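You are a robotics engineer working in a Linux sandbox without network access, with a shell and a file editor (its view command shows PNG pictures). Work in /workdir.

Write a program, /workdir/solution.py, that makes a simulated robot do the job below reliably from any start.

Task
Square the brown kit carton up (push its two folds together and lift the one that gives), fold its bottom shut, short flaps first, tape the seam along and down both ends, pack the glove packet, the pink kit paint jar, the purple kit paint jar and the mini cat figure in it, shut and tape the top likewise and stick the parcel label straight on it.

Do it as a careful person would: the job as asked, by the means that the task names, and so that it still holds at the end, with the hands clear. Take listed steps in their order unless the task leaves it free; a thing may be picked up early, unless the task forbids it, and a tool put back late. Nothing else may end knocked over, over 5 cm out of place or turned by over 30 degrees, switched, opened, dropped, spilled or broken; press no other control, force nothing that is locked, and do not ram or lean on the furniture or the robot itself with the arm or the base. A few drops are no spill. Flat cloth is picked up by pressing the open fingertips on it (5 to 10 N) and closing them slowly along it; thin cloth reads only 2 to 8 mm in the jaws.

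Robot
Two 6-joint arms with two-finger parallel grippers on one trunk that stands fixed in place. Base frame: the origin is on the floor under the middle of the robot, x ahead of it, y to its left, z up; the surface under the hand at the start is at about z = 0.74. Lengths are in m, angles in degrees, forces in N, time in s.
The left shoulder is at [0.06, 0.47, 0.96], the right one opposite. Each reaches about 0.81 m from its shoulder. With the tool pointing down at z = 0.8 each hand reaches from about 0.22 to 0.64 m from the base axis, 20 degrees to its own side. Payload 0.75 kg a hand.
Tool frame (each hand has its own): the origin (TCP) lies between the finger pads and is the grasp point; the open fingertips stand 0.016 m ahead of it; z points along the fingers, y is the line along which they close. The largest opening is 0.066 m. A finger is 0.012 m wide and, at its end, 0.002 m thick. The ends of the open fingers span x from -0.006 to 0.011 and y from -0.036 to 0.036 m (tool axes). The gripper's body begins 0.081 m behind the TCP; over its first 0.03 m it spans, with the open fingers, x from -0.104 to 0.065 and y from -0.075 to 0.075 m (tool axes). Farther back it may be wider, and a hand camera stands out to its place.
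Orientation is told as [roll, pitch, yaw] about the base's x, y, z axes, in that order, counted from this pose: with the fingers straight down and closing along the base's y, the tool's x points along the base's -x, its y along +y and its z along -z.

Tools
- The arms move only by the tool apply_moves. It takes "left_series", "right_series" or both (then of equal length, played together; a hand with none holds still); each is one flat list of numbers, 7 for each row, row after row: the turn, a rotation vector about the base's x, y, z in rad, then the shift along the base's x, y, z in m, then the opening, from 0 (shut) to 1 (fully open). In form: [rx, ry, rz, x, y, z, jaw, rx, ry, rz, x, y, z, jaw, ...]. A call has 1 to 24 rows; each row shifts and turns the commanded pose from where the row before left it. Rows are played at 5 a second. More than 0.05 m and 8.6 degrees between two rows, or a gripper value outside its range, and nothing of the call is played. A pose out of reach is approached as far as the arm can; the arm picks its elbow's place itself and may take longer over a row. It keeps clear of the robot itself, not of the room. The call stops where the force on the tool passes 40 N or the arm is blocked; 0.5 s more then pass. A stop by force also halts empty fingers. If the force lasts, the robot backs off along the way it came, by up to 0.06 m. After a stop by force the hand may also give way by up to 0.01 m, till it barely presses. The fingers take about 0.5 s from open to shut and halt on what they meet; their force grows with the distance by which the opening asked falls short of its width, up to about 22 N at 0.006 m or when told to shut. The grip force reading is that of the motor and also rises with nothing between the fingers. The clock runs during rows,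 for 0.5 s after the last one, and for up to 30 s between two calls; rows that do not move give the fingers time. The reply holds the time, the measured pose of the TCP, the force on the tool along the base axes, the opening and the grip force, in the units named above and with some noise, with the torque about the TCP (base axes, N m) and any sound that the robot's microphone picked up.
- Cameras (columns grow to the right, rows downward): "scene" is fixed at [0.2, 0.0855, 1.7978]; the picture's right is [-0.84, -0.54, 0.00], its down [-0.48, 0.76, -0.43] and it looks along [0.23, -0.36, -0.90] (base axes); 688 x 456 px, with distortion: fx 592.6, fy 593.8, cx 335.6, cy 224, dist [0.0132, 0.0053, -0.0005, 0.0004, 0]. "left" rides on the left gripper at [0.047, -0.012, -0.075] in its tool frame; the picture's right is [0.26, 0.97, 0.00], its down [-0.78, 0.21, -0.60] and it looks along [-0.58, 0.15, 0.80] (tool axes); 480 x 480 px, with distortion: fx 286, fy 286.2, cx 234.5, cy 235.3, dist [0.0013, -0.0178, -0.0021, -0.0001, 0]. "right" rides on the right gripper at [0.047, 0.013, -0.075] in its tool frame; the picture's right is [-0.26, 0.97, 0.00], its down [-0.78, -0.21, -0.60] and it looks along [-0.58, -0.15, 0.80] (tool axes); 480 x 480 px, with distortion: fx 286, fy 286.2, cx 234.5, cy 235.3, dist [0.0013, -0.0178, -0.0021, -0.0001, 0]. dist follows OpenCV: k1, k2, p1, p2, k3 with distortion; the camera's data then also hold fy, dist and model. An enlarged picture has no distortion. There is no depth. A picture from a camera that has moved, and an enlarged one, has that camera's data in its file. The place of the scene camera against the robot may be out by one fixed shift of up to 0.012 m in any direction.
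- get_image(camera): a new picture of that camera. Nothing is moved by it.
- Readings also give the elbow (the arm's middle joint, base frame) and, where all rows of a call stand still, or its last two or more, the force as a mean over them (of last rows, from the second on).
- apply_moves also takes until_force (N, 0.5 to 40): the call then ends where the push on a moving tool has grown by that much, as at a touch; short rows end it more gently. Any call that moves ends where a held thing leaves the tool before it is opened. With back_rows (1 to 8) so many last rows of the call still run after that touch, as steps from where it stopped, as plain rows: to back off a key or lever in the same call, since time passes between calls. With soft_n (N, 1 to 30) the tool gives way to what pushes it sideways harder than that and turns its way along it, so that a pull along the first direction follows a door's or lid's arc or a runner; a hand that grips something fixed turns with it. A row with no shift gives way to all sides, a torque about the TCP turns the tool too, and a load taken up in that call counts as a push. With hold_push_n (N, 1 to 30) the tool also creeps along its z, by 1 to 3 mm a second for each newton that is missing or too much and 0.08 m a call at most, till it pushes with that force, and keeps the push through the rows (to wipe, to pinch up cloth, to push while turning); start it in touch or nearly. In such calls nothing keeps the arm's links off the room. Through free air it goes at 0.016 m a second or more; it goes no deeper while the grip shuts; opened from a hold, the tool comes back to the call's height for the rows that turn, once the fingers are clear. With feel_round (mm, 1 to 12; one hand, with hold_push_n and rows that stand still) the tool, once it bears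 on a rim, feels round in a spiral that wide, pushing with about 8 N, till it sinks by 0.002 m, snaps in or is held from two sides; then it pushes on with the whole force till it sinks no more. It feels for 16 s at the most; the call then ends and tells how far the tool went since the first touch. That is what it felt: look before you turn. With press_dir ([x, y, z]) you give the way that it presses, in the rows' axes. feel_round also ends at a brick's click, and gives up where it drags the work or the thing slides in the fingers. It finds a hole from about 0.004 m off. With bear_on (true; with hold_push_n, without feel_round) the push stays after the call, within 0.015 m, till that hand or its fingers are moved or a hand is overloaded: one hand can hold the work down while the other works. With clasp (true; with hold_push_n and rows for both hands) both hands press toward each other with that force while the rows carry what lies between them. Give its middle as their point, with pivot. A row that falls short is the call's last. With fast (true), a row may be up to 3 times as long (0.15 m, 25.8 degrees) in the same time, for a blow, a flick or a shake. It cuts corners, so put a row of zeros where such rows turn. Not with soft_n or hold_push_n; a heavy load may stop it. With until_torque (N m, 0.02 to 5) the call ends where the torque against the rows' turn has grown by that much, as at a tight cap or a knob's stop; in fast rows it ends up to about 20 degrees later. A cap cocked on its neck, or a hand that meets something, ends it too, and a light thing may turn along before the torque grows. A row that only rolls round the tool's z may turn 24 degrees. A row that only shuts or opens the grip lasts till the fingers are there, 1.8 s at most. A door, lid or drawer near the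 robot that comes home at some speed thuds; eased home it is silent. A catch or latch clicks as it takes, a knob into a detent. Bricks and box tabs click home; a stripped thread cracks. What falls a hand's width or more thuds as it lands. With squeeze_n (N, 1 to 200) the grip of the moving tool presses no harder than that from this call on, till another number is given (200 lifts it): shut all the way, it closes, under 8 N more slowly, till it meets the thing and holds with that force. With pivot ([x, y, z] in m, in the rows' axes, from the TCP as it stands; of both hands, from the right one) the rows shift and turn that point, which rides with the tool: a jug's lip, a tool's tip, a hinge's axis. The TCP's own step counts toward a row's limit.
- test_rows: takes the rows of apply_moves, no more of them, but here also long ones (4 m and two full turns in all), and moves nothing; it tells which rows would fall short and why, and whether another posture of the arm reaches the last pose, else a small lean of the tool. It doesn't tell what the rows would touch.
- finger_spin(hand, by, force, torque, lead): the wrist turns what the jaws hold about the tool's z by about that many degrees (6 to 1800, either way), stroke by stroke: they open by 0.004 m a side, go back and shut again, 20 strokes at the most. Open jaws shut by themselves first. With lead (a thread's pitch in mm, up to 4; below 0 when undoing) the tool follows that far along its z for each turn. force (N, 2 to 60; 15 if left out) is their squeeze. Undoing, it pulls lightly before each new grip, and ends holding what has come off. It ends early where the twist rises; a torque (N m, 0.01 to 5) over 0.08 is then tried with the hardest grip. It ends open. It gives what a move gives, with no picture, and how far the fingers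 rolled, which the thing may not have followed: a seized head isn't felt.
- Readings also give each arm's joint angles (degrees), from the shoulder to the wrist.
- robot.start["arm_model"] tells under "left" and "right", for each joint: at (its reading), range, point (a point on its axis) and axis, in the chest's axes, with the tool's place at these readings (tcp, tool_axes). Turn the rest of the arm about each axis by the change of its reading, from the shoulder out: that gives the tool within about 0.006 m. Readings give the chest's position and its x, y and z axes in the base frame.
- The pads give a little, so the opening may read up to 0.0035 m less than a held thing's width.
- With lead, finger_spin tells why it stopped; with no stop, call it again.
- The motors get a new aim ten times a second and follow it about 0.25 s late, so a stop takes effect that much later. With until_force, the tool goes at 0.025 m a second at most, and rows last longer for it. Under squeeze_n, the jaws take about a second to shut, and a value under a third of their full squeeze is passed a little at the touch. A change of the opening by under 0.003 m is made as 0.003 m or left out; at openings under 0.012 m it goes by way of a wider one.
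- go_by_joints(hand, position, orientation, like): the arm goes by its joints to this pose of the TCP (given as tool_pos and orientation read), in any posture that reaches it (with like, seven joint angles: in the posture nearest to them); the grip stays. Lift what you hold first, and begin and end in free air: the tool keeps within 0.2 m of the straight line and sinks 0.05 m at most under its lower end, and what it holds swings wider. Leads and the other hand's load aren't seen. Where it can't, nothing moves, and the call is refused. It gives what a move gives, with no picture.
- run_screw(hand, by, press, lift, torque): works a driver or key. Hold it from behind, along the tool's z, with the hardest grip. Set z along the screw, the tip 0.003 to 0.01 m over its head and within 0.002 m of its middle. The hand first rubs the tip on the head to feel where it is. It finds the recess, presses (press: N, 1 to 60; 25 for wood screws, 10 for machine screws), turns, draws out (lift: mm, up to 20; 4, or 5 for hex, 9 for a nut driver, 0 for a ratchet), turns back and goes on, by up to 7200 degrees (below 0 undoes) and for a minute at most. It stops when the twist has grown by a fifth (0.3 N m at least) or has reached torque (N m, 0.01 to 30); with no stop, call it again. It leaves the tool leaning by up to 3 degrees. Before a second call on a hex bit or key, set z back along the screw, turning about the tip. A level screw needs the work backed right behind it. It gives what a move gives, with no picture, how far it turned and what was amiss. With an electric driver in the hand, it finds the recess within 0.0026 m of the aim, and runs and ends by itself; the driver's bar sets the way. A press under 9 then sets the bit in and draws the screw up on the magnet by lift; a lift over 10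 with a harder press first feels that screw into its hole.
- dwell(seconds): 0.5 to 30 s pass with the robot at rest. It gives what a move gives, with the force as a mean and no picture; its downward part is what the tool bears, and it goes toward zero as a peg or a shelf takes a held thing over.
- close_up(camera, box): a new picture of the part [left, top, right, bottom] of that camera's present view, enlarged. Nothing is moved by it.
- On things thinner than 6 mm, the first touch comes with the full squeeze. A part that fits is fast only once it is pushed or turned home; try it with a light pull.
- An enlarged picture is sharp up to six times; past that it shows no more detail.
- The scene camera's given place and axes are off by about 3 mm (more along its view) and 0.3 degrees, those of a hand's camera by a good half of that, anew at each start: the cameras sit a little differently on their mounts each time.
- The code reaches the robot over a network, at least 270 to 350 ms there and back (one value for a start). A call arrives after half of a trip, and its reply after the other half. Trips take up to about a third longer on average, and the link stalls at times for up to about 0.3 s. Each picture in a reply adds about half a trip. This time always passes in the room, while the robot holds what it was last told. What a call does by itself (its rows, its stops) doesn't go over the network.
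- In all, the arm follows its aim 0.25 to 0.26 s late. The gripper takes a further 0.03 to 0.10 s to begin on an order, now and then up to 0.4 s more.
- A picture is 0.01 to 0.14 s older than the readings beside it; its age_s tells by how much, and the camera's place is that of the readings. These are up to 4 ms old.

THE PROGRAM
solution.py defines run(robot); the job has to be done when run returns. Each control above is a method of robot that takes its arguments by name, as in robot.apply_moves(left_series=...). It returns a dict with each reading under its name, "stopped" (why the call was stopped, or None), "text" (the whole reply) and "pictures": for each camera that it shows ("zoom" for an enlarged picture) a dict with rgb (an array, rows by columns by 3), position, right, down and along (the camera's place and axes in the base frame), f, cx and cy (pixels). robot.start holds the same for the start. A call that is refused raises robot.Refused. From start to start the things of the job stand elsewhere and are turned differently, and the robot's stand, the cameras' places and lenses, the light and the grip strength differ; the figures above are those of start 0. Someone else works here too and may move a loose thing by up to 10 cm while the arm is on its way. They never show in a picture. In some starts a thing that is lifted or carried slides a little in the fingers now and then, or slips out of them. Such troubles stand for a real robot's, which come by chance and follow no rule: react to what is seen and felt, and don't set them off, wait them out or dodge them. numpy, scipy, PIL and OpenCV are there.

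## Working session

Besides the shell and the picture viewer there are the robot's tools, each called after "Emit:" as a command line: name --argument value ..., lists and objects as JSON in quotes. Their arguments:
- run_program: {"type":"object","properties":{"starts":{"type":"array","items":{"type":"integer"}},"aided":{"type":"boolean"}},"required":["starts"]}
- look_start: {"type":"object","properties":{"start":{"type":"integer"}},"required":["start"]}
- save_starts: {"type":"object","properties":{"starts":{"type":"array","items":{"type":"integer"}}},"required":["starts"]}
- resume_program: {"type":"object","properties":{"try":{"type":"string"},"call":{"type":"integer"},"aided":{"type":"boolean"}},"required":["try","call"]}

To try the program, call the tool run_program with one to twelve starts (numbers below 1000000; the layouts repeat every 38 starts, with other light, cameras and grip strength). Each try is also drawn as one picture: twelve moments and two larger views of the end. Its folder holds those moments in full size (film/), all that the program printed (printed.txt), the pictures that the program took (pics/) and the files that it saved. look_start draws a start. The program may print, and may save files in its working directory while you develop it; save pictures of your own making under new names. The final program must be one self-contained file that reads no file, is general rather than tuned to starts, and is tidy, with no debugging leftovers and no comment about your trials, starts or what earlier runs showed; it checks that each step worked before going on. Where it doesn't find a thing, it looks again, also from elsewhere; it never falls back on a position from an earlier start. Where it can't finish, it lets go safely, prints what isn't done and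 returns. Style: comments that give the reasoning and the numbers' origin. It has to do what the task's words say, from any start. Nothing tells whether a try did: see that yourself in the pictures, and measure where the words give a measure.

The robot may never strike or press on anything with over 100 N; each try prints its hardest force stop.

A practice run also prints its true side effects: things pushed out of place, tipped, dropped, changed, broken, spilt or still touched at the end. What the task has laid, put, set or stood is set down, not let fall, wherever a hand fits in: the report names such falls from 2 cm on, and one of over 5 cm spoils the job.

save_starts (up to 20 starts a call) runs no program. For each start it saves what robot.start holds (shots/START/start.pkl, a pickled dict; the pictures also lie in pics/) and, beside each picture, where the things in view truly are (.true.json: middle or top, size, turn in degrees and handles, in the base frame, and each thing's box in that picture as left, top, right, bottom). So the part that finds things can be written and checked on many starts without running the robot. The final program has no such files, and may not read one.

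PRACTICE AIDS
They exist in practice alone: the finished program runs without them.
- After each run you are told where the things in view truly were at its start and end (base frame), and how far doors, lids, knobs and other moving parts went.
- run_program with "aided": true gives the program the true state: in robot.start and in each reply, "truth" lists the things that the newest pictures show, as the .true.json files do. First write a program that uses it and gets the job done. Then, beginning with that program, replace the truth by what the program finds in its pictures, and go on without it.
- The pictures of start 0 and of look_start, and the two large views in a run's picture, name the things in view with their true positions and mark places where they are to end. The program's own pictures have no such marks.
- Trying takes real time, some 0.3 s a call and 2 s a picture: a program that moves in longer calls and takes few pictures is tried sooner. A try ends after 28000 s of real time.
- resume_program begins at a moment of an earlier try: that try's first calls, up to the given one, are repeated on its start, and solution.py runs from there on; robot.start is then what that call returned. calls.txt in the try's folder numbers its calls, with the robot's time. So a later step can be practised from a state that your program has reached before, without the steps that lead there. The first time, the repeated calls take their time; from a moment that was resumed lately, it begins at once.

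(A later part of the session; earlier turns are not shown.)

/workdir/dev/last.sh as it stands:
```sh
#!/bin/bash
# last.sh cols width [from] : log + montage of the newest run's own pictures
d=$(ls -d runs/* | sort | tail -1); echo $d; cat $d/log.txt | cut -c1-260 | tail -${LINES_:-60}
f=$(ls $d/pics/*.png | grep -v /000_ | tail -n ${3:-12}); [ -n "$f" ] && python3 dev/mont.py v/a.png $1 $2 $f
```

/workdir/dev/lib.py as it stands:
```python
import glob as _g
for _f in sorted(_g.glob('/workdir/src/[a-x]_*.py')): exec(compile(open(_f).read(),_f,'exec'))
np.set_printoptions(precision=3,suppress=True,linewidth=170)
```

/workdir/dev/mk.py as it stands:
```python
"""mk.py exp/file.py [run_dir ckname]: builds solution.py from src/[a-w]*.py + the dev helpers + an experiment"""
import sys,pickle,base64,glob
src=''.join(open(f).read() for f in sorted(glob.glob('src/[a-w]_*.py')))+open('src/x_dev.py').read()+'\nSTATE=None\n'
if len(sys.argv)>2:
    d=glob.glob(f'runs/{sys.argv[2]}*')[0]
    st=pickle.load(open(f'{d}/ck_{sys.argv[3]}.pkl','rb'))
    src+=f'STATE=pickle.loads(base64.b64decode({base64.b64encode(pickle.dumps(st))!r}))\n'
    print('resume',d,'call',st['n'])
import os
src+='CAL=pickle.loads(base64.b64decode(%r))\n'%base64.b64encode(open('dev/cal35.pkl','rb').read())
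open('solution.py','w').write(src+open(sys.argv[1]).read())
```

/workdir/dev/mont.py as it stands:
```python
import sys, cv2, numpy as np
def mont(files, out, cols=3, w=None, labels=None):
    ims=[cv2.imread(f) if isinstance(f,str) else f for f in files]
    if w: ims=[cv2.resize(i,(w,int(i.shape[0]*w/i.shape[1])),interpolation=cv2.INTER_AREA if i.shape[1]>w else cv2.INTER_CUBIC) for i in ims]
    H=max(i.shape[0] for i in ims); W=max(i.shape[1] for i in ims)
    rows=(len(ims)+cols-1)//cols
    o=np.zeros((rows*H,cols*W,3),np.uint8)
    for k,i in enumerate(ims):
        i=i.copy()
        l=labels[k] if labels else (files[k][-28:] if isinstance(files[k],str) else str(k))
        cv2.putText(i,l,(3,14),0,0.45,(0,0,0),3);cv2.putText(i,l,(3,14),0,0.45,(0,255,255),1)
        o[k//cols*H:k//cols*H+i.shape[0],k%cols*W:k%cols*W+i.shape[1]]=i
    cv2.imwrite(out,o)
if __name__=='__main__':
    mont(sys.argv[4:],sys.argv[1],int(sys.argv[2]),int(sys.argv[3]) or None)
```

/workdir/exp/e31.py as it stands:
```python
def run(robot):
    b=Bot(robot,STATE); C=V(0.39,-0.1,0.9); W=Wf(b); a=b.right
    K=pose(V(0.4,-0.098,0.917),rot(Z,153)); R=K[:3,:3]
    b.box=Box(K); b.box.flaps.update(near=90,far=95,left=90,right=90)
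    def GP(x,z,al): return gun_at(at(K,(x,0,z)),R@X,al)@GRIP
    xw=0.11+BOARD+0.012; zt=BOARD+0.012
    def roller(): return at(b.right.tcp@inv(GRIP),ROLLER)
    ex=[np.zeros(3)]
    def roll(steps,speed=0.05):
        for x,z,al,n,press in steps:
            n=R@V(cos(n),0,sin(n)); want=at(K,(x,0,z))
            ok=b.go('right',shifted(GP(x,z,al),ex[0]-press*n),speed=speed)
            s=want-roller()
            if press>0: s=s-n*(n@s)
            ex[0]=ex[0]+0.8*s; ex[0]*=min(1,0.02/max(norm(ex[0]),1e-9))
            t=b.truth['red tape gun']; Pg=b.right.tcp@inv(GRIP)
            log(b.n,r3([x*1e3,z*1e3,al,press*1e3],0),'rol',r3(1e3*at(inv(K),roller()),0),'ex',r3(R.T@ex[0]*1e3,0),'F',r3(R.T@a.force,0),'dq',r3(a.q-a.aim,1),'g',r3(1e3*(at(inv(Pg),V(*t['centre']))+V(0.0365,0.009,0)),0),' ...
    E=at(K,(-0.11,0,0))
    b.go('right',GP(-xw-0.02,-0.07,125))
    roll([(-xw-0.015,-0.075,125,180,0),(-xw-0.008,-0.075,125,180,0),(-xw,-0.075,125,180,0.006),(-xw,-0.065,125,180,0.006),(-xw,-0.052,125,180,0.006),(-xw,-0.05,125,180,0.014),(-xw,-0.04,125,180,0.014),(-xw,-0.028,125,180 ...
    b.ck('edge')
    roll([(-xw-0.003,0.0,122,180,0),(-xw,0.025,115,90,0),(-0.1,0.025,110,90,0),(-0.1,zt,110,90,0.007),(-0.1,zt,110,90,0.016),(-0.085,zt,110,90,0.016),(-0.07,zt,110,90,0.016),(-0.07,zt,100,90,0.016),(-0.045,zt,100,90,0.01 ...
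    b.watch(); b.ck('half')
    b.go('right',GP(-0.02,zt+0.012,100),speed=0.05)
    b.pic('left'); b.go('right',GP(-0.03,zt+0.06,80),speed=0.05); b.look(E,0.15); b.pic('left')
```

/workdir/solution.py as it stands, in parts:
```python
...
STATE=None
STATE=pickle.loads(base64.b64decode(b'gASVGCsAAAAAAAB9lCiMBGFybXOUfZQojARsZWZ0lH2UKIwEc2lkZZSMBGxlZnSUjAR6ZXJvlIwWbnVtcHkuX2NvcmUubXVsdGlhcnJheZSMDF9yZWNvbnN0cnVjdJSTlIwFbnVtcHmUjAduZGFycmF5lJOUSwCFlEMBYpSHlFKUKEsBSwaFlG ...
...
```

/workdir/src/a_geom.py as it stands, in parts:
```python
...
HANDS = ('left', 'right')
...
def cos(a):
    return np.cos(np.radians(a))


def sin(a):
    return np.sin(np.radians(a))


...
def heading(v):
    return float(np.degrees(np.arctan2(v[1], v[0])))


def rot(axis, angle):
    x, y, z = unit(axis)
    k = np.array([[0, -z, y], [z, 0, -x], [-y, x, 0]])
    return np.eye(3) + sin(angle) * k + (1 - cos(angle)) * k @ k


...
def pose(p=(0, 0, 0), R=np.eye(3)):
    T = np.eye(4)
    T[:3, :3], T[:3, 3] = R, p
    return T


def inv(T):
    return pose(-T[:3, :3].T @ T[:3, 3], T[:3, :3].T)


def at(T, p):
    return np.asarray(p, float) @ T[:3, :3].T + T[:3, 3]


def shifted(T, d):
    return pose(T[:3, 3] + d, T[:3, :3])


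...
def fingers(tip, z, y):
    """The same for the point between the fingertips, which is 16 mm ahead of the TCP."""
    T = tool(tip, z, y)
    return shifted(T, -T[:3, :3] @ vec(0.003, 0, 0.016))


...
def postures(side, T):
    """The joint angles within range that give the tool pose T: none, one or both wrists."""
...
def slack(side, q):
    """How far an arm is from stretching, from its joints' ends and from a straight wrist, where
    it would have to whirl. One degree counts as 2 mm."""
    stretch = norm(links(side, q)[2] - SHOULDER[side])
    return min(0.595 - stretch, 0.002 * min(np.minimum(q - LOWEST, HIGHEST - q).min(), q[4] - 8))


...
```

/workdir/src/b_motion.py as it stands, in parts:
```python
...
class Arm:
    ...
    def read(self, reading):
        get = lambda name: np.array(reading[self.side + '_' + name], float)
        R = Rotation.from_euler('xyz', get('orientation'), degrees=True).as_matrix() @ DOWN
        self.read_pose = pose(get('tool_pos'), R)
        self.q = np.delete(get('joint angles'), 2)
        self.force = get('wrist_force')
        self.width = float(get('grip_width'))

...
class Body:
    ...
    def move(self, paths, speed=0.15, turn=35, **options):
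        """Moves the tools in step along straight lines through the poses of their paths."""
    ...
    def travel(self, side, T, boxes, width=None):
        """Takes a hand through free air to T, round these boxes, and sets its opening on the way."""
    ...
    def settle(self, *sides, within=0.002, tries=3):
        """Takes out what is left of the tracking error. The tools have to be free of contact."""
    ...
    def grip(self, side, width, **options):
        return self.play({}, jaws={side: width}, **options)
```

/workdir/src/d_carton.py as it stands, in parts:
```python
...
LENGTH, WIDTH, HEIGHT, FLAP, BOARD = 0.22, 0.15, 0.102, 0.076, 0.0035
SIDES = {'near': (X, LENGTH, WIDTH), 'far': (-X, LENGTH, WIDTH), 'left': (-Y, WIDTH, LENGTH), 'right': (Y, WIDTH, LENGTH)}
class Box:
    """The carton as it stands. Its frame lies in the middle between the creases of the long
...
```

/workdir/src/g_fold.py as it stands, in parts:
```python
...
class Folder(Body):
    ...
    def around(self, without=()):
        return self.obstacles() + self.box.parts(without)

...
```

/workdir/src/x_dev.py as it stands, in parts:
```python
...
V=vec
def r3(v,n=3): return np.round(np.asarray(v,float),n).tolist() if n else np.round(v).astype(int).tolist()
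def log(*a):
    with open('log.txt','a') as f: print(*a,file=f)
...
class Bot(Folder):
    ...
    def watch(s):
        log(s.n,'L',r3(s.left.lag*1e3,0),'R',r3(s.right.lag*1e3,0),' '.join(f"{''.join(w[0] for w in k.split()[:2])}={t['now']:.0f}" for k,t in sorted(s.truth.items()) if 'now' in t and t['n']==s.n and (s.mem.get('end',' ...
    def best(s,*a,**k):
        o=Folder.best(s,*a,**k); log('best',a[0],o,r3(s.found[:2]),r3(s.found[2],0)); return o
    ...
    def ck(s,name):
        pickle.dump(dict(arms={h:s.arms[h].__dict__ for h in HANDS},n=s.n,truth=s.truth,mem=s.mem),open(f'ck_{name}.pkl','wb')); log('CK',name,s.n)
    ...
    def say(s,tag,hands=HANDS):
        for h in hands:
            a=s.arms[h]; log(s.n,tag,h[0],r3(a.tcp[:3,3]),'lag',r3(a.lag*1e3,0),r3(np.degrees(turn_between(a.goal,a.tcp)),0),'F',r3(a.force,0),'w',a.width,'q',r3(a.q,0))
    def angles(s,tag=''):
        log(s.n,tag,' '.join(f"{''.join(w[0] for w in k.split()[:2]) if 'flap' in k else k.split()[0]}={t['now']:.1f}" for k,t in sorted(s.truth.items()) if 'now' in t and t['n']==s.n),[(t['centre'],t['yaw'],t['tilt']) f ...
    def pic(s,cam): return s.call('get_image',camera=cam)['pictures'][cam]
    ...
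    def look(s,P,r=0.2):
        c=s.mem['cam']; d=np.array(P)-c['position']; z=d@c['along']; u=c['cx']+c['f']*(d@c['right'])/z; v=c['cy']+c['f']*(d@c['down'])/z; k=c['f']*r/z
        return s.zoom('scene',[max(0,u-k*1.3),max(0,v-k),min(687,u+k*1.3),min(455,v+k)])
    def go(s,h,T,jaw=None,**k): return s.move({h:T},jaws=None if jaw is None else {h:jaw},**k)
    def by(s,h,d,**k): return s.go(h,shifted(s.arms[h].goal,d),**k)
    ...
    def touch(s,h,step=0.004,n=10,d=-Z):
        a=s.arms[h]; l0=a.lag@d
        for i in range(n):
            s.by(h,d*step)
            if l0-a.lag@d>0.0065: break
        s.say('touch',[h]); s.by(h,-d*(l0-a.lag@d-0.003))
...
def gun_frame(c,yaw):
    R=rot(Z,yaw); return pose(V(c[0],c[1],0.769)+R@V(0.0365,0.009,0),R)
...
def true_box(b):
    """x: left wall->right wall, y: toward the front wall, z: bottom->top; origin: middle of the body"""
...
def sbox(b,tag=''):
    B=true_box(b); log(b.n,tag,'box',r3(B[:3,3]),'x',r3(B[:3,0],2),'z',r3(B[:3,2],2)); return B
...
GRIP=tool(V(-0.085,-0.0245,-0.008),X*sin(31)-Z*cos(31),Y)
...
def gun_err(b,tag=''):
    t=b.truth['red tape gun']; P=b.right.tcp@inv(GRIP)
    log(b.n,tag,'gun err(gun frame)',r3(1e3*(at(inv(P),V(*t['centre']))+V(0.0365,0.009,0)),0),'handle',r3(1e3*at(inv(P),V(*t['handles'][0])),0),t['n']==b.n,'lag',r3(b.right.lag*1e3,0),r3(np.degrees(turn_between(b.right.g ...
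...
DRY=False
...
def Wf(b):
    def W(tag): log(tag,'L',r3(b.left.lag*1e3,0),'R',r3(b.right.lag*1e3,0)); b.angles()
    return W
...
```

View /workdir/v/a.png

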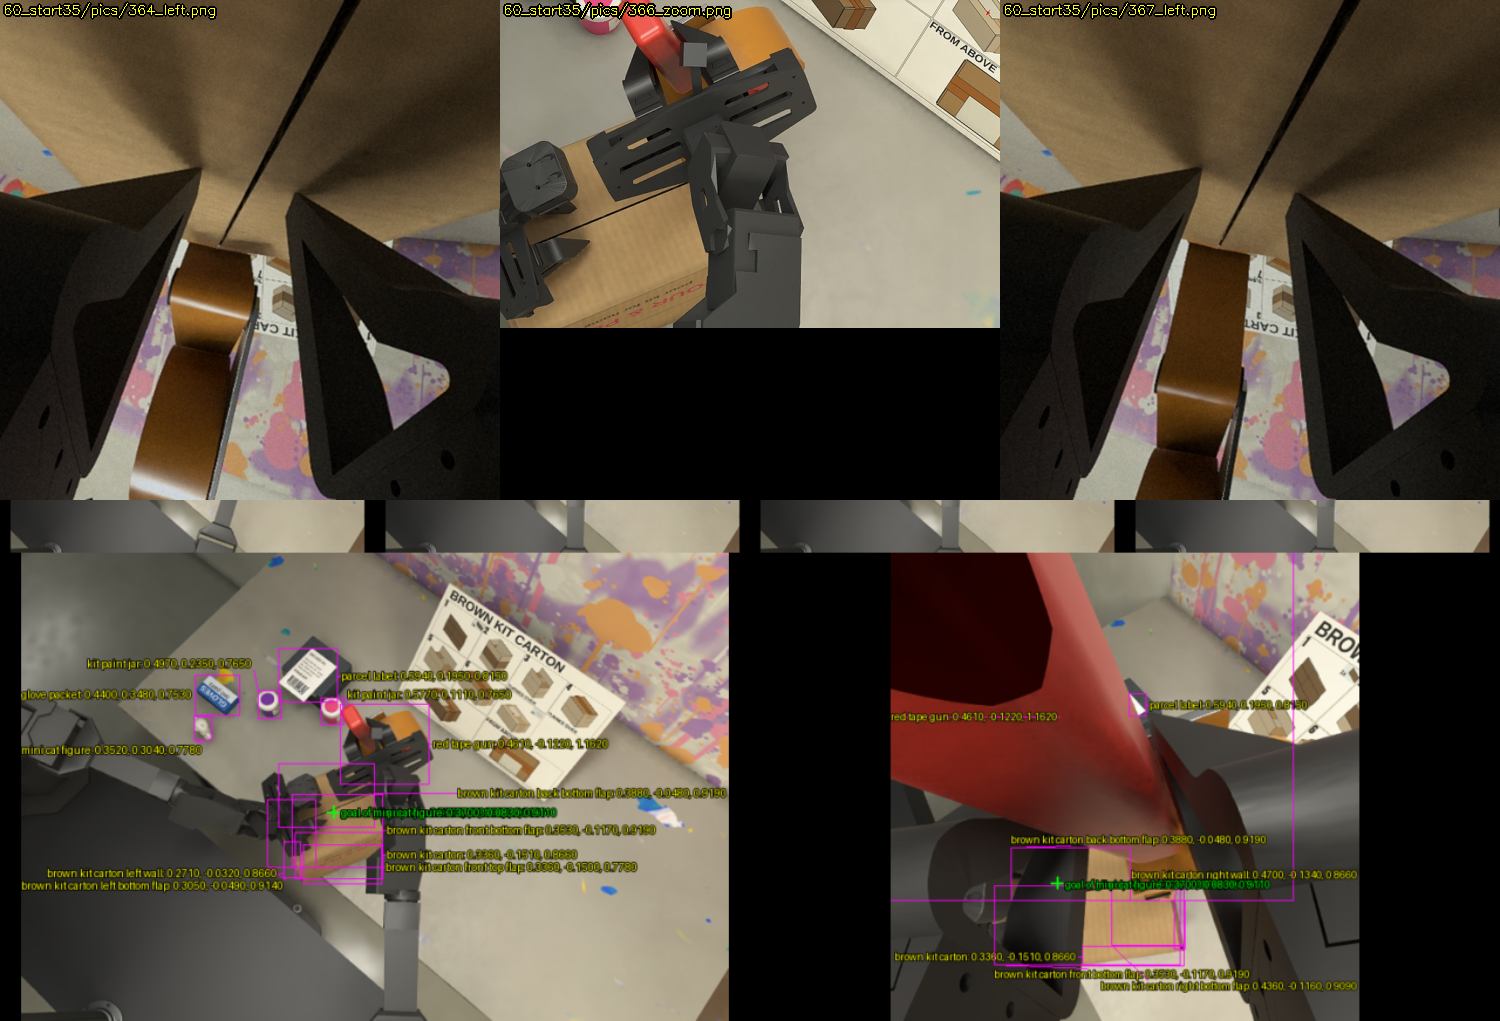

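```bash
cd /workdir
python3 - <<'EOF'
s=open('exp/e31.py').read()
i=s.index("    E=at(K,(-0.11,0,0))")
s=s[:i]+"""    E=at(K,(0.11,0,0)); ex[0]=R@V(-0.003,0.003,0.007)
    roll([(xw+0.008,-0.03,25,0,0),(xw+0.006,-0.006,18,0,0)]+[(xw,-0.006,18,0,p) for p in (0.006,0.012,0.018,0.024)]+[(xw,z,18,0,0.024) for z in (-0.016,-0.026,-0.036,-0.046,-0.056,-0.066)])
    b.look(E,0.12); b.ck('down')
    roll([(xw,-0.066,al,0,0.016) for al in (26,34,42,50,58,66)])
    b.look(E,0.12)
    roll([(xw+d,-0.05,55,0,0) for d in (0.02,0.05)]); b.look(E,0.12)
    roll([(xw+0.05,z,55,0,0) for z in (0,0.05,0.1)]); b.look(E,0.12); b.watch()
"""
open('exp/e32.py','w').write(s)
EOF
python3 dev/mk.py exp/e32.py 058 down && python3 dev/dry.py 35
```

```text
resume runs/058_start35 call 308
dry ok 27 calls 61 rows 0 bad
```

Emit:
resume_program --try "runs/058_start35" --call 308 --aided true

```text
start 35: the program ran to its end; ended at 631 s after 27 calls; force stops 0; side effects: kit carton back bottom is still touched; pk gun is still touched; picture: runs/061_start35/film.png
truly, at the start (base frame, m): brown kit carton middle [0.474, -0.105, 0.742], turned -90.0 degrees; glove packet middle [0.44, 0.348, 0.753], turned 91.0 degrees; brown kit carton inside top [0.429, -0.105, 0.818], turned -90.0 degrees; kit paint jar middle [0.566, 0.042, 0.765], turned 7.0 degrees; kit paint jar middle [0.497, 0.235, 0.765], turned 35.0 degrees; mini cat figure middle [0.352, 0.304, 0.778], turned -99.0 degrees; parcel label middle [0.594, 0.195, 0.815], turned -90.0 degrees; brown kit carton left bottom flap middle [0.389, -0.07, 0.748], turned to 0.0 degrees (shut 90.0, open 0.0); brown kit carton front bottom flap middle [0.385, -0.105, 0.742], turned to 0.0 degrees (shut 90.0,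 open 0.0); label feeder middle [0.62, 0.195, 0.777], turned -90.0 degrees; brown kit carton back bottom flap middle [0.385, -0.255, 0.751], turned to 0.0 degrees (shut 90.0, open 0.0); brown kit carton left wall middle [0.474, -0.07, 0.748], turned to 2.0 degrees (shut 90.0, open 0.0); brown kit carton back wall middle [0.474, -0.255, 0.751], turned to 178.0 degrees (shut 90.0, open 0.0); brown kit carton left top flap middle [0.559, -0.07, 0.748], turned to 0.0 degrees (shut 90.0, open 0.0)
truly, at the end (base frame, m): brown kit carton middle [0.365, -0.166, 0.866], turned -27.0 degrees; glove packet middle [0.44, 0.348, 0.753], turned 91.0 degrees; brown kit carton inside top [0.4, -0.097, 0.911], turned -27.0 degrees; kit paint jar middle [0.577, 0.111, 0.765], turned 39.0 degrees; mini cat figure middle [0.352, 0.304, 0.778], turned -99.0 degrees; parcel label middle [0.594, 0.195, 0.815], turned -90.0 degrees; brown kit carton back bottom flap middle [0.423, -0.066, 0.917], turned to 89.7 degrees (shut 90.0, open 0.0); brown kit carton back wall middle [0.44, -0.032, 0.866], turned to 92.5 degrees (shut 90.0, open 0.0); red tape gun middle [0.206, -0.006, 1.158], turned -35.0 degrees; brown kit carton left bottom flap middle [0.336, -0.067, 0.913], turned to 89.7 degrees (shut 90.0, open 0.0); brown kit carton right bottom flap middle [0.469, -0.131, 0.909], turned to 96.7 degrees (shut 90.0, open 0.0); brown kit carton front bottom flap middle [0.382, -0.132, 0.917], turned to 89.9 degrees (shut 90.0, open 0.0); brown kit carton left wall middle [0.303, -0.048, 0.866], turned to 87.5 degrees (shut 90.0, open 0.0); brown kit carton right wall middle [0.502, -0.149, 0.866], turned to 87.5 degrees (shut 90.0, open 0.0); brown kit carton left top flap middle [0.304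, -0.048, 0.782], turned to 1.2 degrees (shut 90.0, open 0.0); brown kit carton front top flap middle [0.365, -0.165, 0.778], turned to 1.6 degrees (shut 90.0, open 0.0)
truly, parts that move: brown kit carton left bottom flap turns from 90 (shut) to 0 (open) degrees: 0 at the start, 0 to 92.6 on the way, 89.7 at the end; brown kit carton front bottom flap turns from 90 (shut) to 0 (open) degrees: 0 at the start, 0 to 90.4 on the way, 89.9 at the end; brown kit carton back bottom flap turns from 90 (shut) to 0 (open) degrees: 0 at the start, 0 to 90.6 on the way, 89.7 at the end; brown kit carton left wall turns from 90 (shut) to 0 (open) degrees: 2 at the start, 2 to 88.3 on the way, 87.5 at the end; brown kit carton back wall turns from 90 (shut) to 0 (open) degrees: 178 at the start, 92.5 to 178 on the way, 92.5 at the end; brown kit carton left top flap turns from 90 (shut) to 0 (open) degrees: 0 at the start, 0 to 1.2 on the way, 1.2 at the end; brown kit carton right bottom flap turns from 90 (shut) to 0 (open) degrees: 96.8 at the start, 96.7 to 96.8 on the way, 96.7 at the end; brown kit carton front top flap turns from 90 (shut) to 0 (open) degrees: 3.3 at the start, 1 to 3.6 on the way, 1.6 at the end
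```

```bash
cd /workdir && dev/last.sh 2 640 4
```

```text
runs/061_start35
309 [134, -30, 25, 0] rol [138, 0, -31] ex [-6, 3, 8] F [-5, 6, -2] dq [-0.1, 0.2, -0.5, 0.4, 0.6, 2.3] g [3, 1, -1] L [-3, 4, 16]
310 [132, -6, 18, 0] rol [132, 0, -7] ex [-7, 3, 9] F [-5, 6, -3] dq [-0.1, 0.1, -0.5, 0.4, 0.6, 2.5] g [3, 0, -1] L [-3, 4, 16]
311 [126, -6, 18, 6] rol [122, 0, -10] ex [-7, 3, 12] F [10, -7, -8] dq [0.2, 0.6, -0.4, 0.2, 0.7, 2.7] g [2, -1, 1] L [-4, 3, 16]
312 [126, -6, 18, 12] rol [118, -1, -8] ex [-7, 4, 13] F [10, -7, -8] dq [0.3, 0.6, -0.4, 0.2, 0.7, 3.0] g [1, -2, 3] L [-4, 3, 16]
313 [126, -6, 18, 18] rol [115, -1, -8] ex [-7, 5, 14] F [12, -7, -8] dq [0.6, 0.7, -0.5, 0.1, 0.8, 3.5] g [3, -3, 4] L [-4, 3, 16]
314 apply_moves !! None ['heard: rip']
314 [126, -6, 18, 24] rol [111, -2, -6] ex [-7, 6, 15] F [12, -7, -8] dq [0.7, 0.6, -0.6, -0.1, 1.0, 4.0] g [2, -6, 5] L [-4, 3, 16]
315 [126, -16, 18, 24] rol [111, 1, -14] ex [-7, 6, 13] F [5, -2, 0] dq [0.7, -0.1, -0.3, 0.0, 0.9, 4.3] g [2, -6, 5] L [-4, 3, 16]
316 apply_moves !! None ['heard: rip']
316 [126, -26, 18, 24] rol [111, 0, -25] ex [-7, 6, 12] F [5, -1, 1] dq [0.7, 0.3, -0.4, -0.3, 0.7, 4.2] g [2, -6, 5] L [-4, 3, 16]
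317 [126, -36, 18, 24] rol [110, 1, -36] ex [-7, 5, 12] F [5, -1, 0] dq [0.7, 0.3, -0.7, 0.3, 0.6, 3.9] g [2, -6, 6] L [-4, 3, 16]
318 [126, -46, 18, 24] rol [110, 1, -46] ex [-7, 4, 12] F [4, 0, 0] dq [0.8, 0.3, -0.7, 0.3, 0.5, 3.6] g [2, -7, 5] L [-4, 3, 16]
319 [126, -56, 18, 24] rol [110, 0, -56] ex [-7, 5, 12] F [5, -1, -1] dq [0.7, 0.4, -0.6, 0.1, 0.4, 3.8] g [1, -6, 5] L [-4, 3, 16]
320 [126, -66, 18, 24] rol [110, 0, -65] ex [-7, 5, 11] F [6, -2, 0] dq [0.7, 0.2, -0.5, -0.1, 0.7, 3.6] g [1, -6, 5] L [-4, 3, 16]
CK down 321
322 [126, -66, 26, 16] rol [109, 6, -70] ex [-7, 0, 14] F [4, -7, -9] dq [-0.0, 1.0, -0.4, 0.7, 0.3, 2.7] g [2, -5, 5] L [-4, 3, 16]
323 [126, -66, 34, 16] rol [108, -1, -64] ex [-7, 1, 13] F [6, -8, -9] dq [-0.2, 1.0, -0.3, 0.0, 0.2, 2.6] g [2, -6, 6] L [-4, 3, 16]
324 [126, -66, 42, 16] rol [113, 0, -63] ex [-7, 1, 10] F [6, -8, -7] dq [0.4, 0.8, -0.2, -0.1, -0.0, 3.0] g [1, -6, 6] L [-4, 3, 16]
325 [126, -66, 50, 16] rol [122, -3, -62] ex [-7, 4, 7] F [9, -7, -5] dq [0.9, 0.5, -0.4, -0.2, 0.5, 3.4] g [1, -5, 5] L [-4, 3, 16]
326 [126, -66, 58, 16] rol [128, -4, -56] ex [-7, 7, 0] F [11, -8, 0] dq [1.5, -0.2, -0.4, -1.1, 0.6, 4.1] g [2, -6, 6] L [-4, 3, 16]
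327 [126, -66, 66, 16] rol [137, -5, -53] ex [-7, 12, -11] F [12, -7, 4] dq [1.7, -1.2, -0.8, -0.6, 1.0, 5.0] g [1, -7, 6] L [-4, 3, 16]
329 [146, -50, 55, 0] rol [147, 8, -66] ex [-7, 5, 1] F [-4, 6, -5] dq [-0.1, 0.6, -0.5, -0.1, 0.3, 2.2] g [2, -6, 6] L [-4, 3, 16]
330 [176, -50, 55, 0] rol [176, 3, -52] ex [-8, 3, 3] F [-6, 6, -5] dq [-0.1, 0.2, -0.2, 0.2, 0.6, 1.9] g [2, -6, 6] L [-4, 3, 16]
332 [176, 0, 55, 0] rol [177, 1, -2] ex [-9, 2, 5] F [1, -1, -10] dq [-0.1, 0.4, -0.4, 0.9, 0.6, 1.4] g [2, -5, 5] L [-4, 3, 16]
333 apply_moves !! None ['heard: snap']
333 [176, 50, 55, 0] rol [173, 0, 50] ex [-7, 2, 5] F [2, -5, -6] dq [-0.3, 0.6, -0.6, 0.9, 0.2, 1.4] g [2, -6, 6] L [-4, 3, 16]
334 [176, 100, 55, 0] rol [177, 0, 99] ex [-8, 2, 6] F [-4, 5, -9] dq [0.0, 0.4, 0.1, 0.2, 0.4, 2.2] g [2, -4, 7] L [-4, 3, 16]
335 L [2, -5, 16] R [-1, 3, -4] bb=90 fb=90 lb=90 lw=88 rb=97
```

View /workdir/v/a.png

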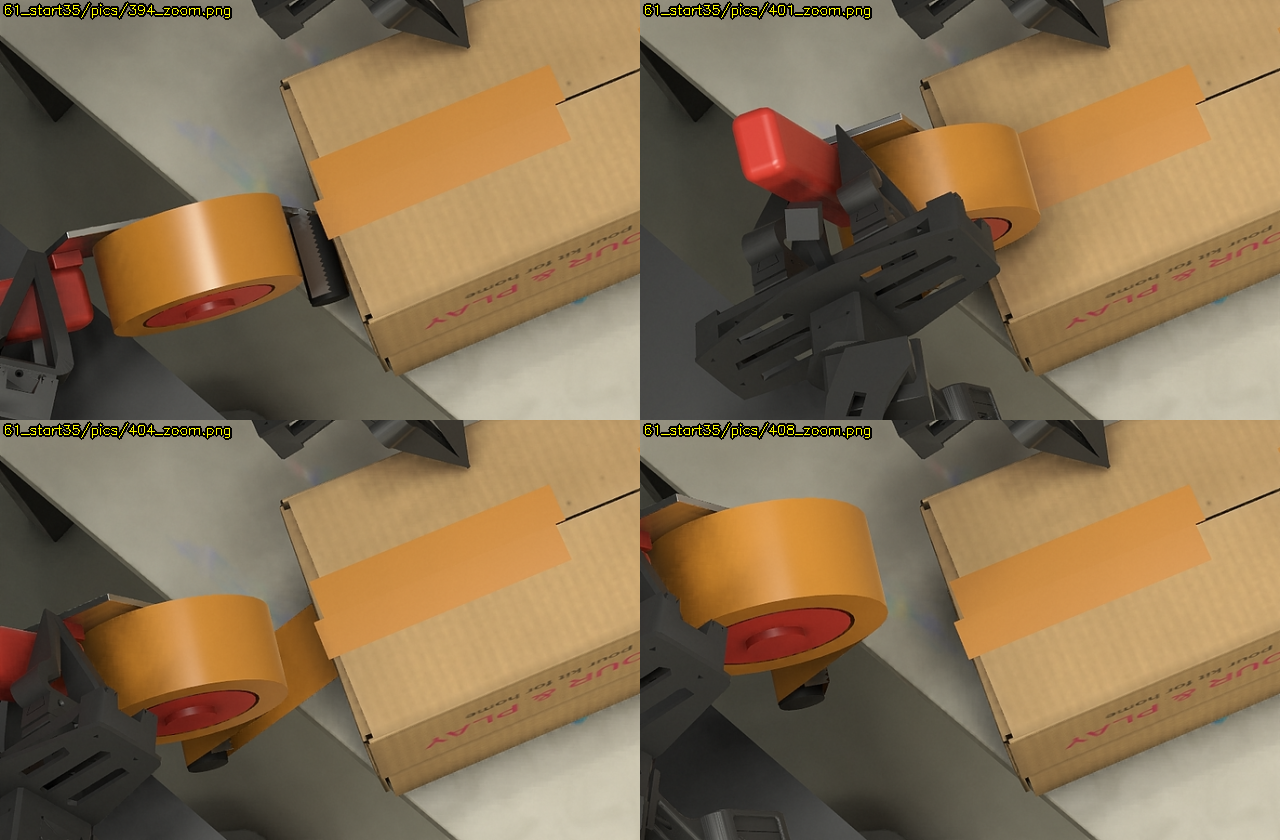

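```bash
cd /workdir
cat > /tmp/t2.py <<'EOF'
import sys; sys.path.insert(0,'dev')
from lib import *
def hands(B,p,sg):
    o={}
    for side,e in (('left',1),('right',-1)):
        o[side]=B@fingers((e*0.1135,0,0),-e*X*cos(p)-Z*sin(p),sg[side]*Y)
    return o
for c,hd in (((0.40,-0.07),90),((0.40,-0.07),100),((0.38,-0.03),90),((0.38,-0.07),110)):
  for d in (1,-1):
    out=[]
    for side in HANDS:
      for s in (1,-1):
        path=[hands(pose((*c,0.88),rot(Z,hd)@rot(X,d*f)),30*cos(f),{'left':s,'right':s})[side] for f in range(0,181,15)]
        for br in (1,-1):
            tr=[[q for q in postures(side,T) if q[4]*br>0] for T in path]
            if all(tr):
                tr=np.array([t[0] for t in tr])
                if np.abs(np.diff(tr,axis=0)).max()<50: out.append((side,s,br,round(min(slack(side,q*V(1,1,1,1,br,1)) for q in tr),3),r3(tr[0,3:],0),r3(tr[-1,3:],0)))
    print(c,hd,d,out)
for p in (45,60):
  for side,T in hands(pose((0.4,-0.098,0.832),rot(Z,150)),p,{'left':1,'right':1}).items(): print(p,side,[(r3(q,0),round(slack(side,q),3)) for q in postures(side,T)])
EOF
python3 /tmp/t2.py
```

```text
(0.4, -0.07) 90 1 [('left', 1, -1, np.float64(0.052), [-91, -45, -124], [-92, -45, 58]), ('left', -1, 1, np.float64(0.051), [88, 45, -122], [89, 45, 56]), ('right', 1, 1, np.float64(0.061), [81, 57, -133], [81, 57, 46]), ('right', -1, -1, np.float64(0.061), [-99, -57, -134], [-99, -57, 47])]
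(0.4, -0.07) 90 -1 [('left', 1, 1, np.float64(0.051), [89, 45, 56], [88, 45, -122]), ('left', -1, -1, np.float64(0.052), [-92, -45, 58], [-91, -45, -124]), ('right', 1, -1, np.float64(0.061), [-99, -57, 47], [-99, -57, -134]), ('right', -1, 1, np.float64(0.061), [81, 57, 46], [81, 57, -133])]
(0.4, -0.07) 100 1 [('left', 1, -1, np.float64(0.046), [-73, -35, -133], [-75, -35, 49]), ('left', -1, 1, np.float64(0.039), [105, 35, -131], [107, 35, 47]), ('right', 1, 1, np.float64(0.049), [70, 66, -129], [71, 66, 50]), ('right', -1, -1, np.float64(0.05), [-109, -66, -130], [-110, -66, 51])]
(0.4, -0.07) 100 -1 [('left', 1, 1, np.float64(0.039), [107, 35, 47], [105, 35, -131]), ('left', -1, -1, np.float64(0.046), [-75, -35, 49], [-73, -35, -133]), ('right', 1, -1, np.float64(0.05), [-110, -66, 51], [-109, -66, -130]), ('right', -1, 1, np.float64(0.049), [71, 66, 50], [70, 66, -129])]
(0.38, -0.03) 90 1 [('left', 1, -1, np.float64(0.059), [-89, -47, -130], [-90, -47, 51]), ('left', -1, 1, np.float64(0.059), [90, 47, -129], [91, 47, 50]), ('right', 1, 1, np.float64(0.063), [86, 53, -133], [87, 53, 46]), ('right', -1, -1, np.float64(0.063), [-93, -53, -134], [-94, -53, 47])]
(0.38, -0.03) 90 -1 [('left', 1, 1, np.float64(0.059), [91, 47, 50], [90, 47, -129]), ('left', -1, -1, np.float64(0.059), [-90, -47, 51], [-89, -47, -130]), ('right', 1, -1, np.float64(0.063), [-94, -53, 47], [-93, -53, -134]), ('right', -1, 1, np.float64(0.063), [87, 53, 46], [86, 53, -133])]
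(0.38, -0.07) 110 1 [('left', 1, -1, np.float64(0.036), [-41, -27, -153], [-42, -26, 29]), ('right', 1, 1, np.float64(0.04), [64, 74, -127], [64, 74, 52]), ('right', -1, -1, np.float64(0.041), [-116, -74, -128], [-116, -74, 53])]
(0.38, -0.07) 110 -1 [('left', -1, -1, np.float64(0.036), [-42, -26, 29], [-41, -27, -153]), ('right', 1, -1, np.float64(0.041), [-116, -74, 53], [-116, -74, -128]), ('right', -1, 1, np.float64(0.04), [64, 74, 52], [64, 74, -127])]
45 left [([76, 34, 96, -66, 34, -82], np.float64(0.052)), ([76, 34, 96, 114, -34, 98], np.float64(-0.084))]
45 right []
60 left [([72, 35, 86, -31, 40, -117], np.float64(0.065)), ([72, 35, 86, 149, -40, 63], np.float64(-0.097))]
60 right [([26, 62, 34, 25, 101, -122], 0.001), ([26, 62, 34, -155, -101, 58], np.float64(-0.218))]
```

```bash
cd /workdir && cat > exp/e33.py <<'EOF'
def run(robot):
    b=Bot(robot,STATE); C=V(0.39,-0.1,0.9); W=Wf(b); a=b.right
    K=pose(V(0.4,-0.098,0.917),rot(Z,153)); R=K[:3,:3]
    b.box=Box(K); b.box.flaps.update(near=90,far=95,left=90,right=90)
    b.by('left',0.06*Z)
    G=gun_frame((0.488,-0.526),10)@GRIP
    b.travel('right',shifted(G,0.07*Z),b.around()); b.settle('right'); gun_err(b,'over'); b.go('right',shifted(G,0.02*Z),speed=0.06); b.touch('right'); b.grip('right',0.05,rest=2); b.right.load=np.zeros((0,3)); b.by('right',0.1*Z); b.look(G[:3,3],0.2)
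    log(b.truth['red tape gun']); b.ck('free')
    D=0.078
    def hold(B,side,p,sg,off=0):
        out=SIDES[side][0]
        return B@fingers(out*(WIDTH/2+BOARD+off),-out*cos(p)-Z*sin(p),sg*X)
    B0=K@pose(-D*Z); mid=pose((0.41,-0.05,0.915),rot(Z,172)); B1=pose((0.385,0.0,0.8455-0.102+D),rot(Z,165)@rot(Y,180))
    def stations(d):
        S=[(B0,30),(shifted(B0,0.02*Z),30)]+[(mid@pose(R=rot(Y,d*f)),30*cos(f)) for f in range(0,181,15)]+[(shifted(B1,0.02*Z),-30),(B1,-30)]
        return S
    d=1; sg={}
    for side in HANDS:
        sg[side],=b.best(side,lambda s:[hold(B,side,p,s) for B,p in stations(d)],[(1,),(-1,)],[],0.066)
    for side in HANDS:
        b.travel(side,hold(B0,side,30,sg[side],0.025),b.around(),0.066)
    b.settle(*HANDS); b.move({s:hold(B0,s,30,sg[s],0.0) for s in HANDS},speed=0.04); b.watch()
    SQ=-0.018
    b.move({s:hold(B0,s,30,sg[s],SQ) for s in HANDS},speed=0.04); b.watch(); b.look(C,0.25); b.ck('clasp')
    S=stations(d)
    for i,j in ((1,3),(3,6),(6,9),(9,12),(12,15),(15,16)):
        b.move({s:[hold(B,s,p,sg[s],SQ) for B,p in S[i:j]] for s in HANDS},speed=0.08,turn=25); b.watch()
        if not DRY:
            T=true_box(b); e=inv(S[j-1][0])@T; log('   box in plan',r3(e[:3,3]*1e3,0),r3(e[:3,0],2),r3(e[:3,2],2))
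        if i in (3,6,12): b.look(C,0.25)
    b.move({s:hold(shifted(B1,-0.003*Z),s,-30,sg[s],SQ) for s in HANDS},speed=0.03); b.watch()
    b.move({s:hold(B1,s,-30,sg[s],0.03) for s in HANDS},speed=0.04); b.look(C,0.25); b.angles(); b.ck('upright')
EOF
python3 dev/mk.py exp/e33.py 061 down >/dev/null; python3 - <<'EOF'
s=open('/workdir/exp/e33.py').read()
s=s.replace("    b.by('left',0.06*Z)\n","    b.by('right',0.04*R@X); b.by('right',0.12*Z); b.by('left',0.06*Z)\n")
open('/workdir/exp/e33.py','w').write(s)
EOF
python3 dev/mk.py exp/e33.py 061 down && python3 dev/dry.py 35; grep best /tmp/dry/log.txt
```

```text
resume runs/061_start35 call 321
call 3 right BAD [-0.057, 0.094, 1.155] from [104, 6, 97, 72, -14, 22] to [104, 5, 97, 71, -8, 20]
call 3 right BAD [-0.077, 0.083, 1.16] from [104, 5, 97, 71, -8, 20] to [104, 4, 97, 69, -1, 18]
call 3 right BAD [-0.096, 0.071, 1.164] from [104, 4, 97, 69, -1, 18] to [104, 2, 98, 67, 6, 17]
dry ok 40 calls 194 rows 3 bad
best left (1,) [0.023, 0.023] [35, 58, 56, 68, 70, 70]
best right (-1,) [0.03, 0.041] [33, 19, 140, 136, 44, 12]
```

Emit:
resume_program --try "runs/061_start35" --call 321 --aided true

```text
start 35: the program ran to its end; ended at 689 s after 42 calls; force stops 3, the hardest at 42 N; side effects: kit carton is still touched; picture: runs/062_start35/film.png
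truly, at the start (base frame, m): brown kit carton middle [0.474, -0.105, 0.742], turned -90.0 degrees; glove packet middle [0.44, 0.348, 0.753], turned 91.0 degrees; brown kit carton inside top [0.429, -0.105, 0.818], turned -90.0 degrees; kit paint jar middle [0.566, 0.042, 0.765], turned 7.0 degrees; kit paint jar middle [0.497, 0.235, 0.765], turned 35.0 degrees; mini cat figure middle [0.352, 0.304, 0.778], turned -99.0 degrees; parcel label middle [0.594, 0.195, 0.815], turned -90.0 degrees; brown kit carton left bottom flap middle [0.389, -0.07, 0.748], turned to 0.0 degrees (shut 90.0, open 0.0); brown kit carton front bottom flap middle [0.385, -0.105, 0.742], turned to 0.0 degrees (shut 90.0, open 0.0); label feeder middle [0.62, 0.195, 0.777], turned -90.0 degrees; brown kit carton back bottom flap middle [0.385, -0.255, 0.751], turned to 0.0 degrees (shut 90.0, open 0.0); brown kit carton left wall middle [0.474, -0.07, 0.748], turned to 2.0 degrees (shut 90.0, open 0.0); brown kit carton back wall middle [0.474, -0.255, 0.751], turned to 178.0 degrees (shut 90.0, open 0.0); brown kit carton left top flap middle [0.559, -0.07, 0.748], turned to 0.0 degrees (shut 90.0, open 0.0)
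truly, at the end (base frame, m): brown kit carton middle [0.471, -0.115, 0.866], turned -8.0 degrees; glove packet middle [0.44, 0.348, 0.753], turned 91.0 degrees; brown kit carton inside top [0.482, -0.039, 0.911], turned -8.0 degrees; kit paint jar middle [0.577, 0.111, 0.765], turned 39.0 degrees; kit paint jar middle [0.497, 0.235, 0.765], turned 35.0 degrees; mini cat figure middle [0.352, 0.304, 0.778], turned -99.0 degrees; parcel label middle [0.594, 0.195, 0.815], turned -90.0 degrees; brown kit carton left wall middle [0.375, -0.023, 0.866], turned to 87.5 degrees (shut 90.0, open 0.0); brown kit carton back wall middle [0.499, 0.036, 0.866], turned to 92.5 degrees (shut 90.0, open 0.0); brown kit carton left bottom flap middle [0.412, -0.03, 0.913], turned to 89.7 degrees (shut 90.0, open 0.0); brown kit carton back bottom flap middle [0.494, -0.001, 0.917], turned to 89.6 degrees (shut 90.0, open 0.0); brown kit carton left top flap middle [0.376, -0.024, 0.781], turned to 1.4 degrees (shut 90.0, open 0.0); brown kit carton front bottom flap middle [0.477, -0.077, 0.917], turned to 89.9 degrees (shut 90.0, open 0.0); brown kit carton front top flap middle [0.471, -0.117, 0.778], turned to -3.8 degrees (shut 90.0, open 0.0); brown kit carton back top flap middle [0.499, 0.032, 0.778], turned to 6.6 degrees (shut 90.0, open 0.0); brown kit carton right bottom flap middle [0.559, -0.048, 0.909], turned to 96.2 degrees (shut 90.0, open 0.0)
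truly, parts that move: brown kit carton left bottom flap turns from 90 (shut) to 0 (open) degrees: 0 at the start, 0 to 89.7 on the way, 89.7 at the end; brown kit carton front bottom flap turns from 90 (shut) to 0 (open) degrees: 0 at the start, 0 to 90 on the way, 89.9 at the end; brown kit carton back bottom flap turns from 90 (shut) to 0 (open) degrees: 0 at the start, 0 to 89.7 on the way, 89.6 at the end; brown kit carton left wall turns from 90 (shut) to 0 (open) degrees: 2 at the start, 2 to 87.5 on the way, 87.5 at the end; brown kit carton back wall turns from 90 (shut) to 0 (open) degrees: 178 at the start, 92.5 to 178 on the way, 92.5 at the end; brown kit carton left top flap turns from 90 (shut) to 0 (open) degrees: 0 at the start, 0 to 1.4 on the way, 1.4 at the end; brown kit carton right bottom flap turns from 90 (shut) to 0 (open) degrees: 96.8 at the start, 96.2 to 96.8 on the way, 96.2 at the end; brown kit carton right wall turns from 90 (shut) to 0 (open) degrees: 87.4 at the start, 87.4 to 87.5 on the way, 87.5 at the end
```

```bash
cd /workdir && dev/last.sh 3 500 6
```

```text
runs/062_start35
325 apply_moves !! None ['heard: snap']
330 over gun err(gun frame) [2, -3, 0] handle [-130, -20, 3] True lag [1, -1, 2] [0, 0, 0] w 0.022
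339 touch r [0.45, -0.555, 0.76] lag [7, -5, 11] [-1, -2, 0] F [-13, 3, 18] w 0.0218 q [-18, 26, 131, 112, 16, -145]
{'name': 'red tape gun', 'centre': [0.494, -0.532, 0.769], 'size': [0.307, 0.125, 0.058], 'yaw': 5.0, 'tilt': 0, 'foot_top_z': [0.74, 0.798], 'handles': [[0.402, -0.557, 0.769]], 'n': 343}
CK free 343
best left (1,) [0.023, 0.023] [35, 58, 56, 68, 70, 70]
best right (-1,) [0.03, 0.041] [33, 19, 140, 136, 44, 12]
349 L [4, 3, 7] R [1, -2, -1] bb=90 fb=90 lb=90 lw=87 rb=97
350 L [26, 23, 4] R [-3, -10, -10] bb=90 fb=90 lb=90 lw=87 rb=97
CK clasp 351
352 L [21, 26, -8] R [9, -15, -5] bb=90 fb=90 lb=90 lw=88 rb=97
   box in plan [-17, -7, -48] [-1.0, 0.03, -0.0] [0.0, 0.01, -1.0]
353 L [23, 25, -3] R [10, -15, -6] bb=90 fb=90 lb=90 lw=88 rb=97
   box in plan [22, -6, -48] [-0.7, 0.07, -0.71] [0.71, 0.01, -0.7]
355 L [25, 23, 10] R [10, -11, 5] bb=90 fb=90 lb=90 lw=88 rb=97
   box in plan [49, -7, -40] [0.0, 0.08, -1.0] [1.0, 0.01, 0.0]
357 L [21, 22, -2] R [9, -12, -7] bb=90 fb=90 lb=90 lw=87 rb=96
   box in plan [76, -7, -8] [0.71, 0.06, -0.7] [0.7, 0.01, 0.71]
358 L [19, 20, 9] R [11, -12, 1] bb=90 fb=90 lb=90 lw=87 rb=96
   box in plan [67, -7, 47] [1.0, 0.04, -0.01] [0.01, 0.01, 1.0]
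360 apply_moves !! stopped in row 5 (left hand): the force on the tool passed its limit at 42 N (the readings are from after the stop); the commanded pose is now the measured one []
360 L [0, 0, 0] R [0, 0, 0] bb=90 fb=90 lb=90 lw=88 rb=96
   box in plan [101, 0, -23] [1.0, -0.09, 0.0] [-0.0, 0.02, 1.0]
361 apply_moves !! stopped in row 10 (right hand): the force on the tool passed its limit at 40 N (the readings are from after the stop); the commanded pose is now the measured one []
361 L [0, 0, 0] R [0, 0, 0] bb=90 fb=90 lb=90 lw=88 rb=96
362 apply_moves !! stopped in row 14 (left hand): the force on the tool passed its limit at 40 N (the readings are from after the stop); the commanded pose is now the measured one []
363  bb=89.6 back=92.5 fb=89.9 ft=-5.4 lb=89.7 lt=1.4 left=87.5 rb=96.3 right=87.5 [([0.478, -0.074, 0.894], -6.0, 103)]
CK upright 363
```

View /workdir/v/a.png

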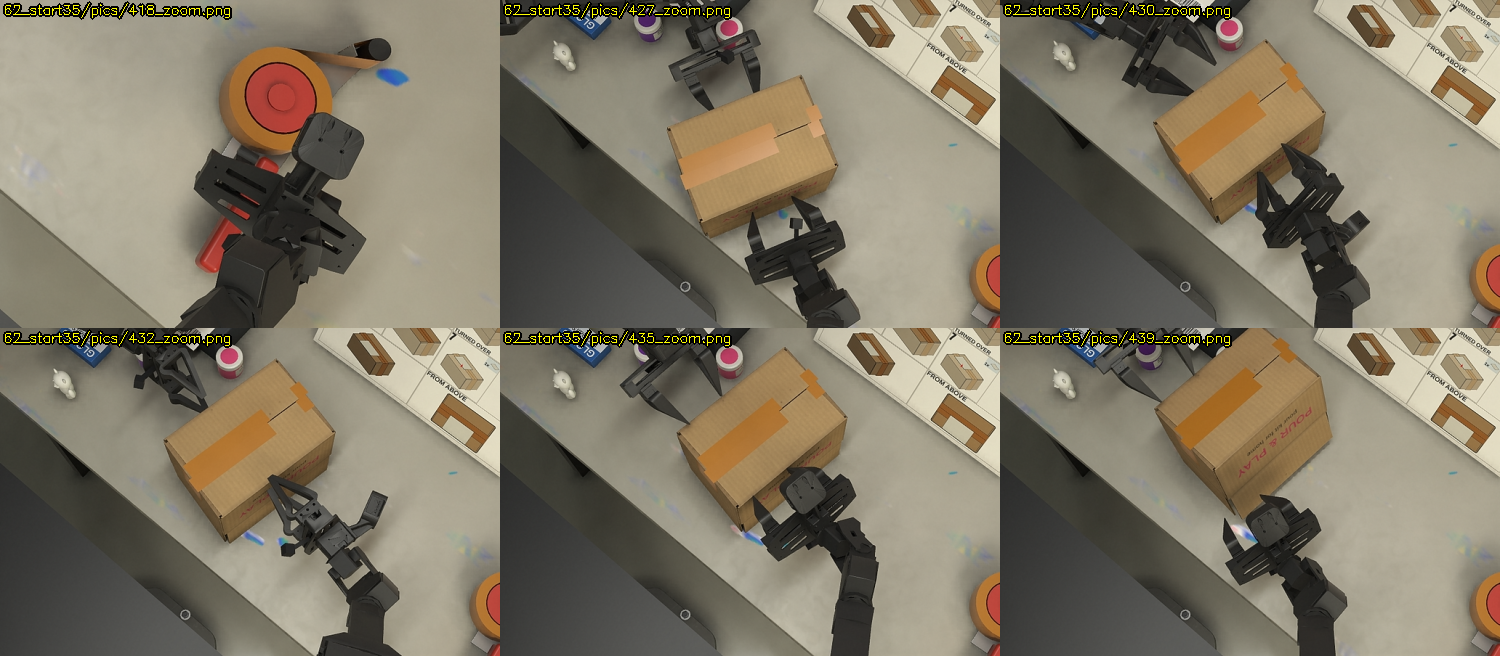

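```bash
cd /workdir && cat > exp/e34.py <<'EOF'
def run(robot):
    b=Bot(robot,STATE); C=V(0.39,-0.1,0.9); W=Wf(b); a=b.right
    K=pose(V(0.4,-0.098,0.917),rot(Z,153)); R=K[:3,:3]
    b.box=Box(K); b.box.flaps.update(near=90,far=95,left=90,right=90)
    D=0.07
    def hold(B,side,p,sg,off=0):
        out=SIDES[side][0]
        return B@fingers(out*(WIDTH/2+BOARD+off),-out*cos(p)-Z*sin(p),sg*X)
    B0=K@pose(-D*Z); B1=pose((0.42,-0.06,B0[2,3]),rot(Z,172)); sg={'left':1,'right':-1}
    for side in HANDS:
        b.travel(side,hold(B0,side,30,sg[side],0.025),b.around(),0.05); log(side,r3(hold(B0,side,30,sg[side])[:3,0],2))
    b.settle(*HANDS); SQ=-0.015
    b.move({s:[hold(B0,s,30,sg[s],SQ),hold(B1,s,30,sg[s],SQ),hold(B1,s,30,sg[s],0.03)] for s in HANDS},speed=0.05); b.watch(); b.ck('slid')
    for p in (0,8,16,24):
        if not DRY:
            T=true_box(b); B1=pose((T[0,3],T[1,3],B0[2,3]),rot(Z,heading(-T[:3,0])))
        b.move({s:hold(B1,s,p,sg[s],0.015) for s in HANDS}); b.settle(*HANDS)
        b.move({s:hold(B1,s,p,sg[s],SQ) for s in HANDS},speed=0.04); b.watch()
        b.move({s:hold(shifted(B1,0.025*Z),s,p,sg[s],SQ) for s in HANDS},speed=0.04); b.watch(); b.say(f'p{p}')
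        if not DRY: sbox(b)
        if p==0: b.pic('right')
        b.move({s:[hold(B1,s,p,sg[s],SQ),hold(B1,s,p,sg[s],0.02)] for s in HANDS},speed=0.04)
EOF
python3 dev/mk.py exp/e34.py 062 free && python3 dev/dry.py 35; grep -E "^(left|right)" /tmp/dry/log.txt
```

```text
resume runs/062_start35 call 343
dry ok 21 calls 124 rows 0 bad
left [-0.23, -0.45, 0.87]
right [0.23, 0.45, 0.87]
```

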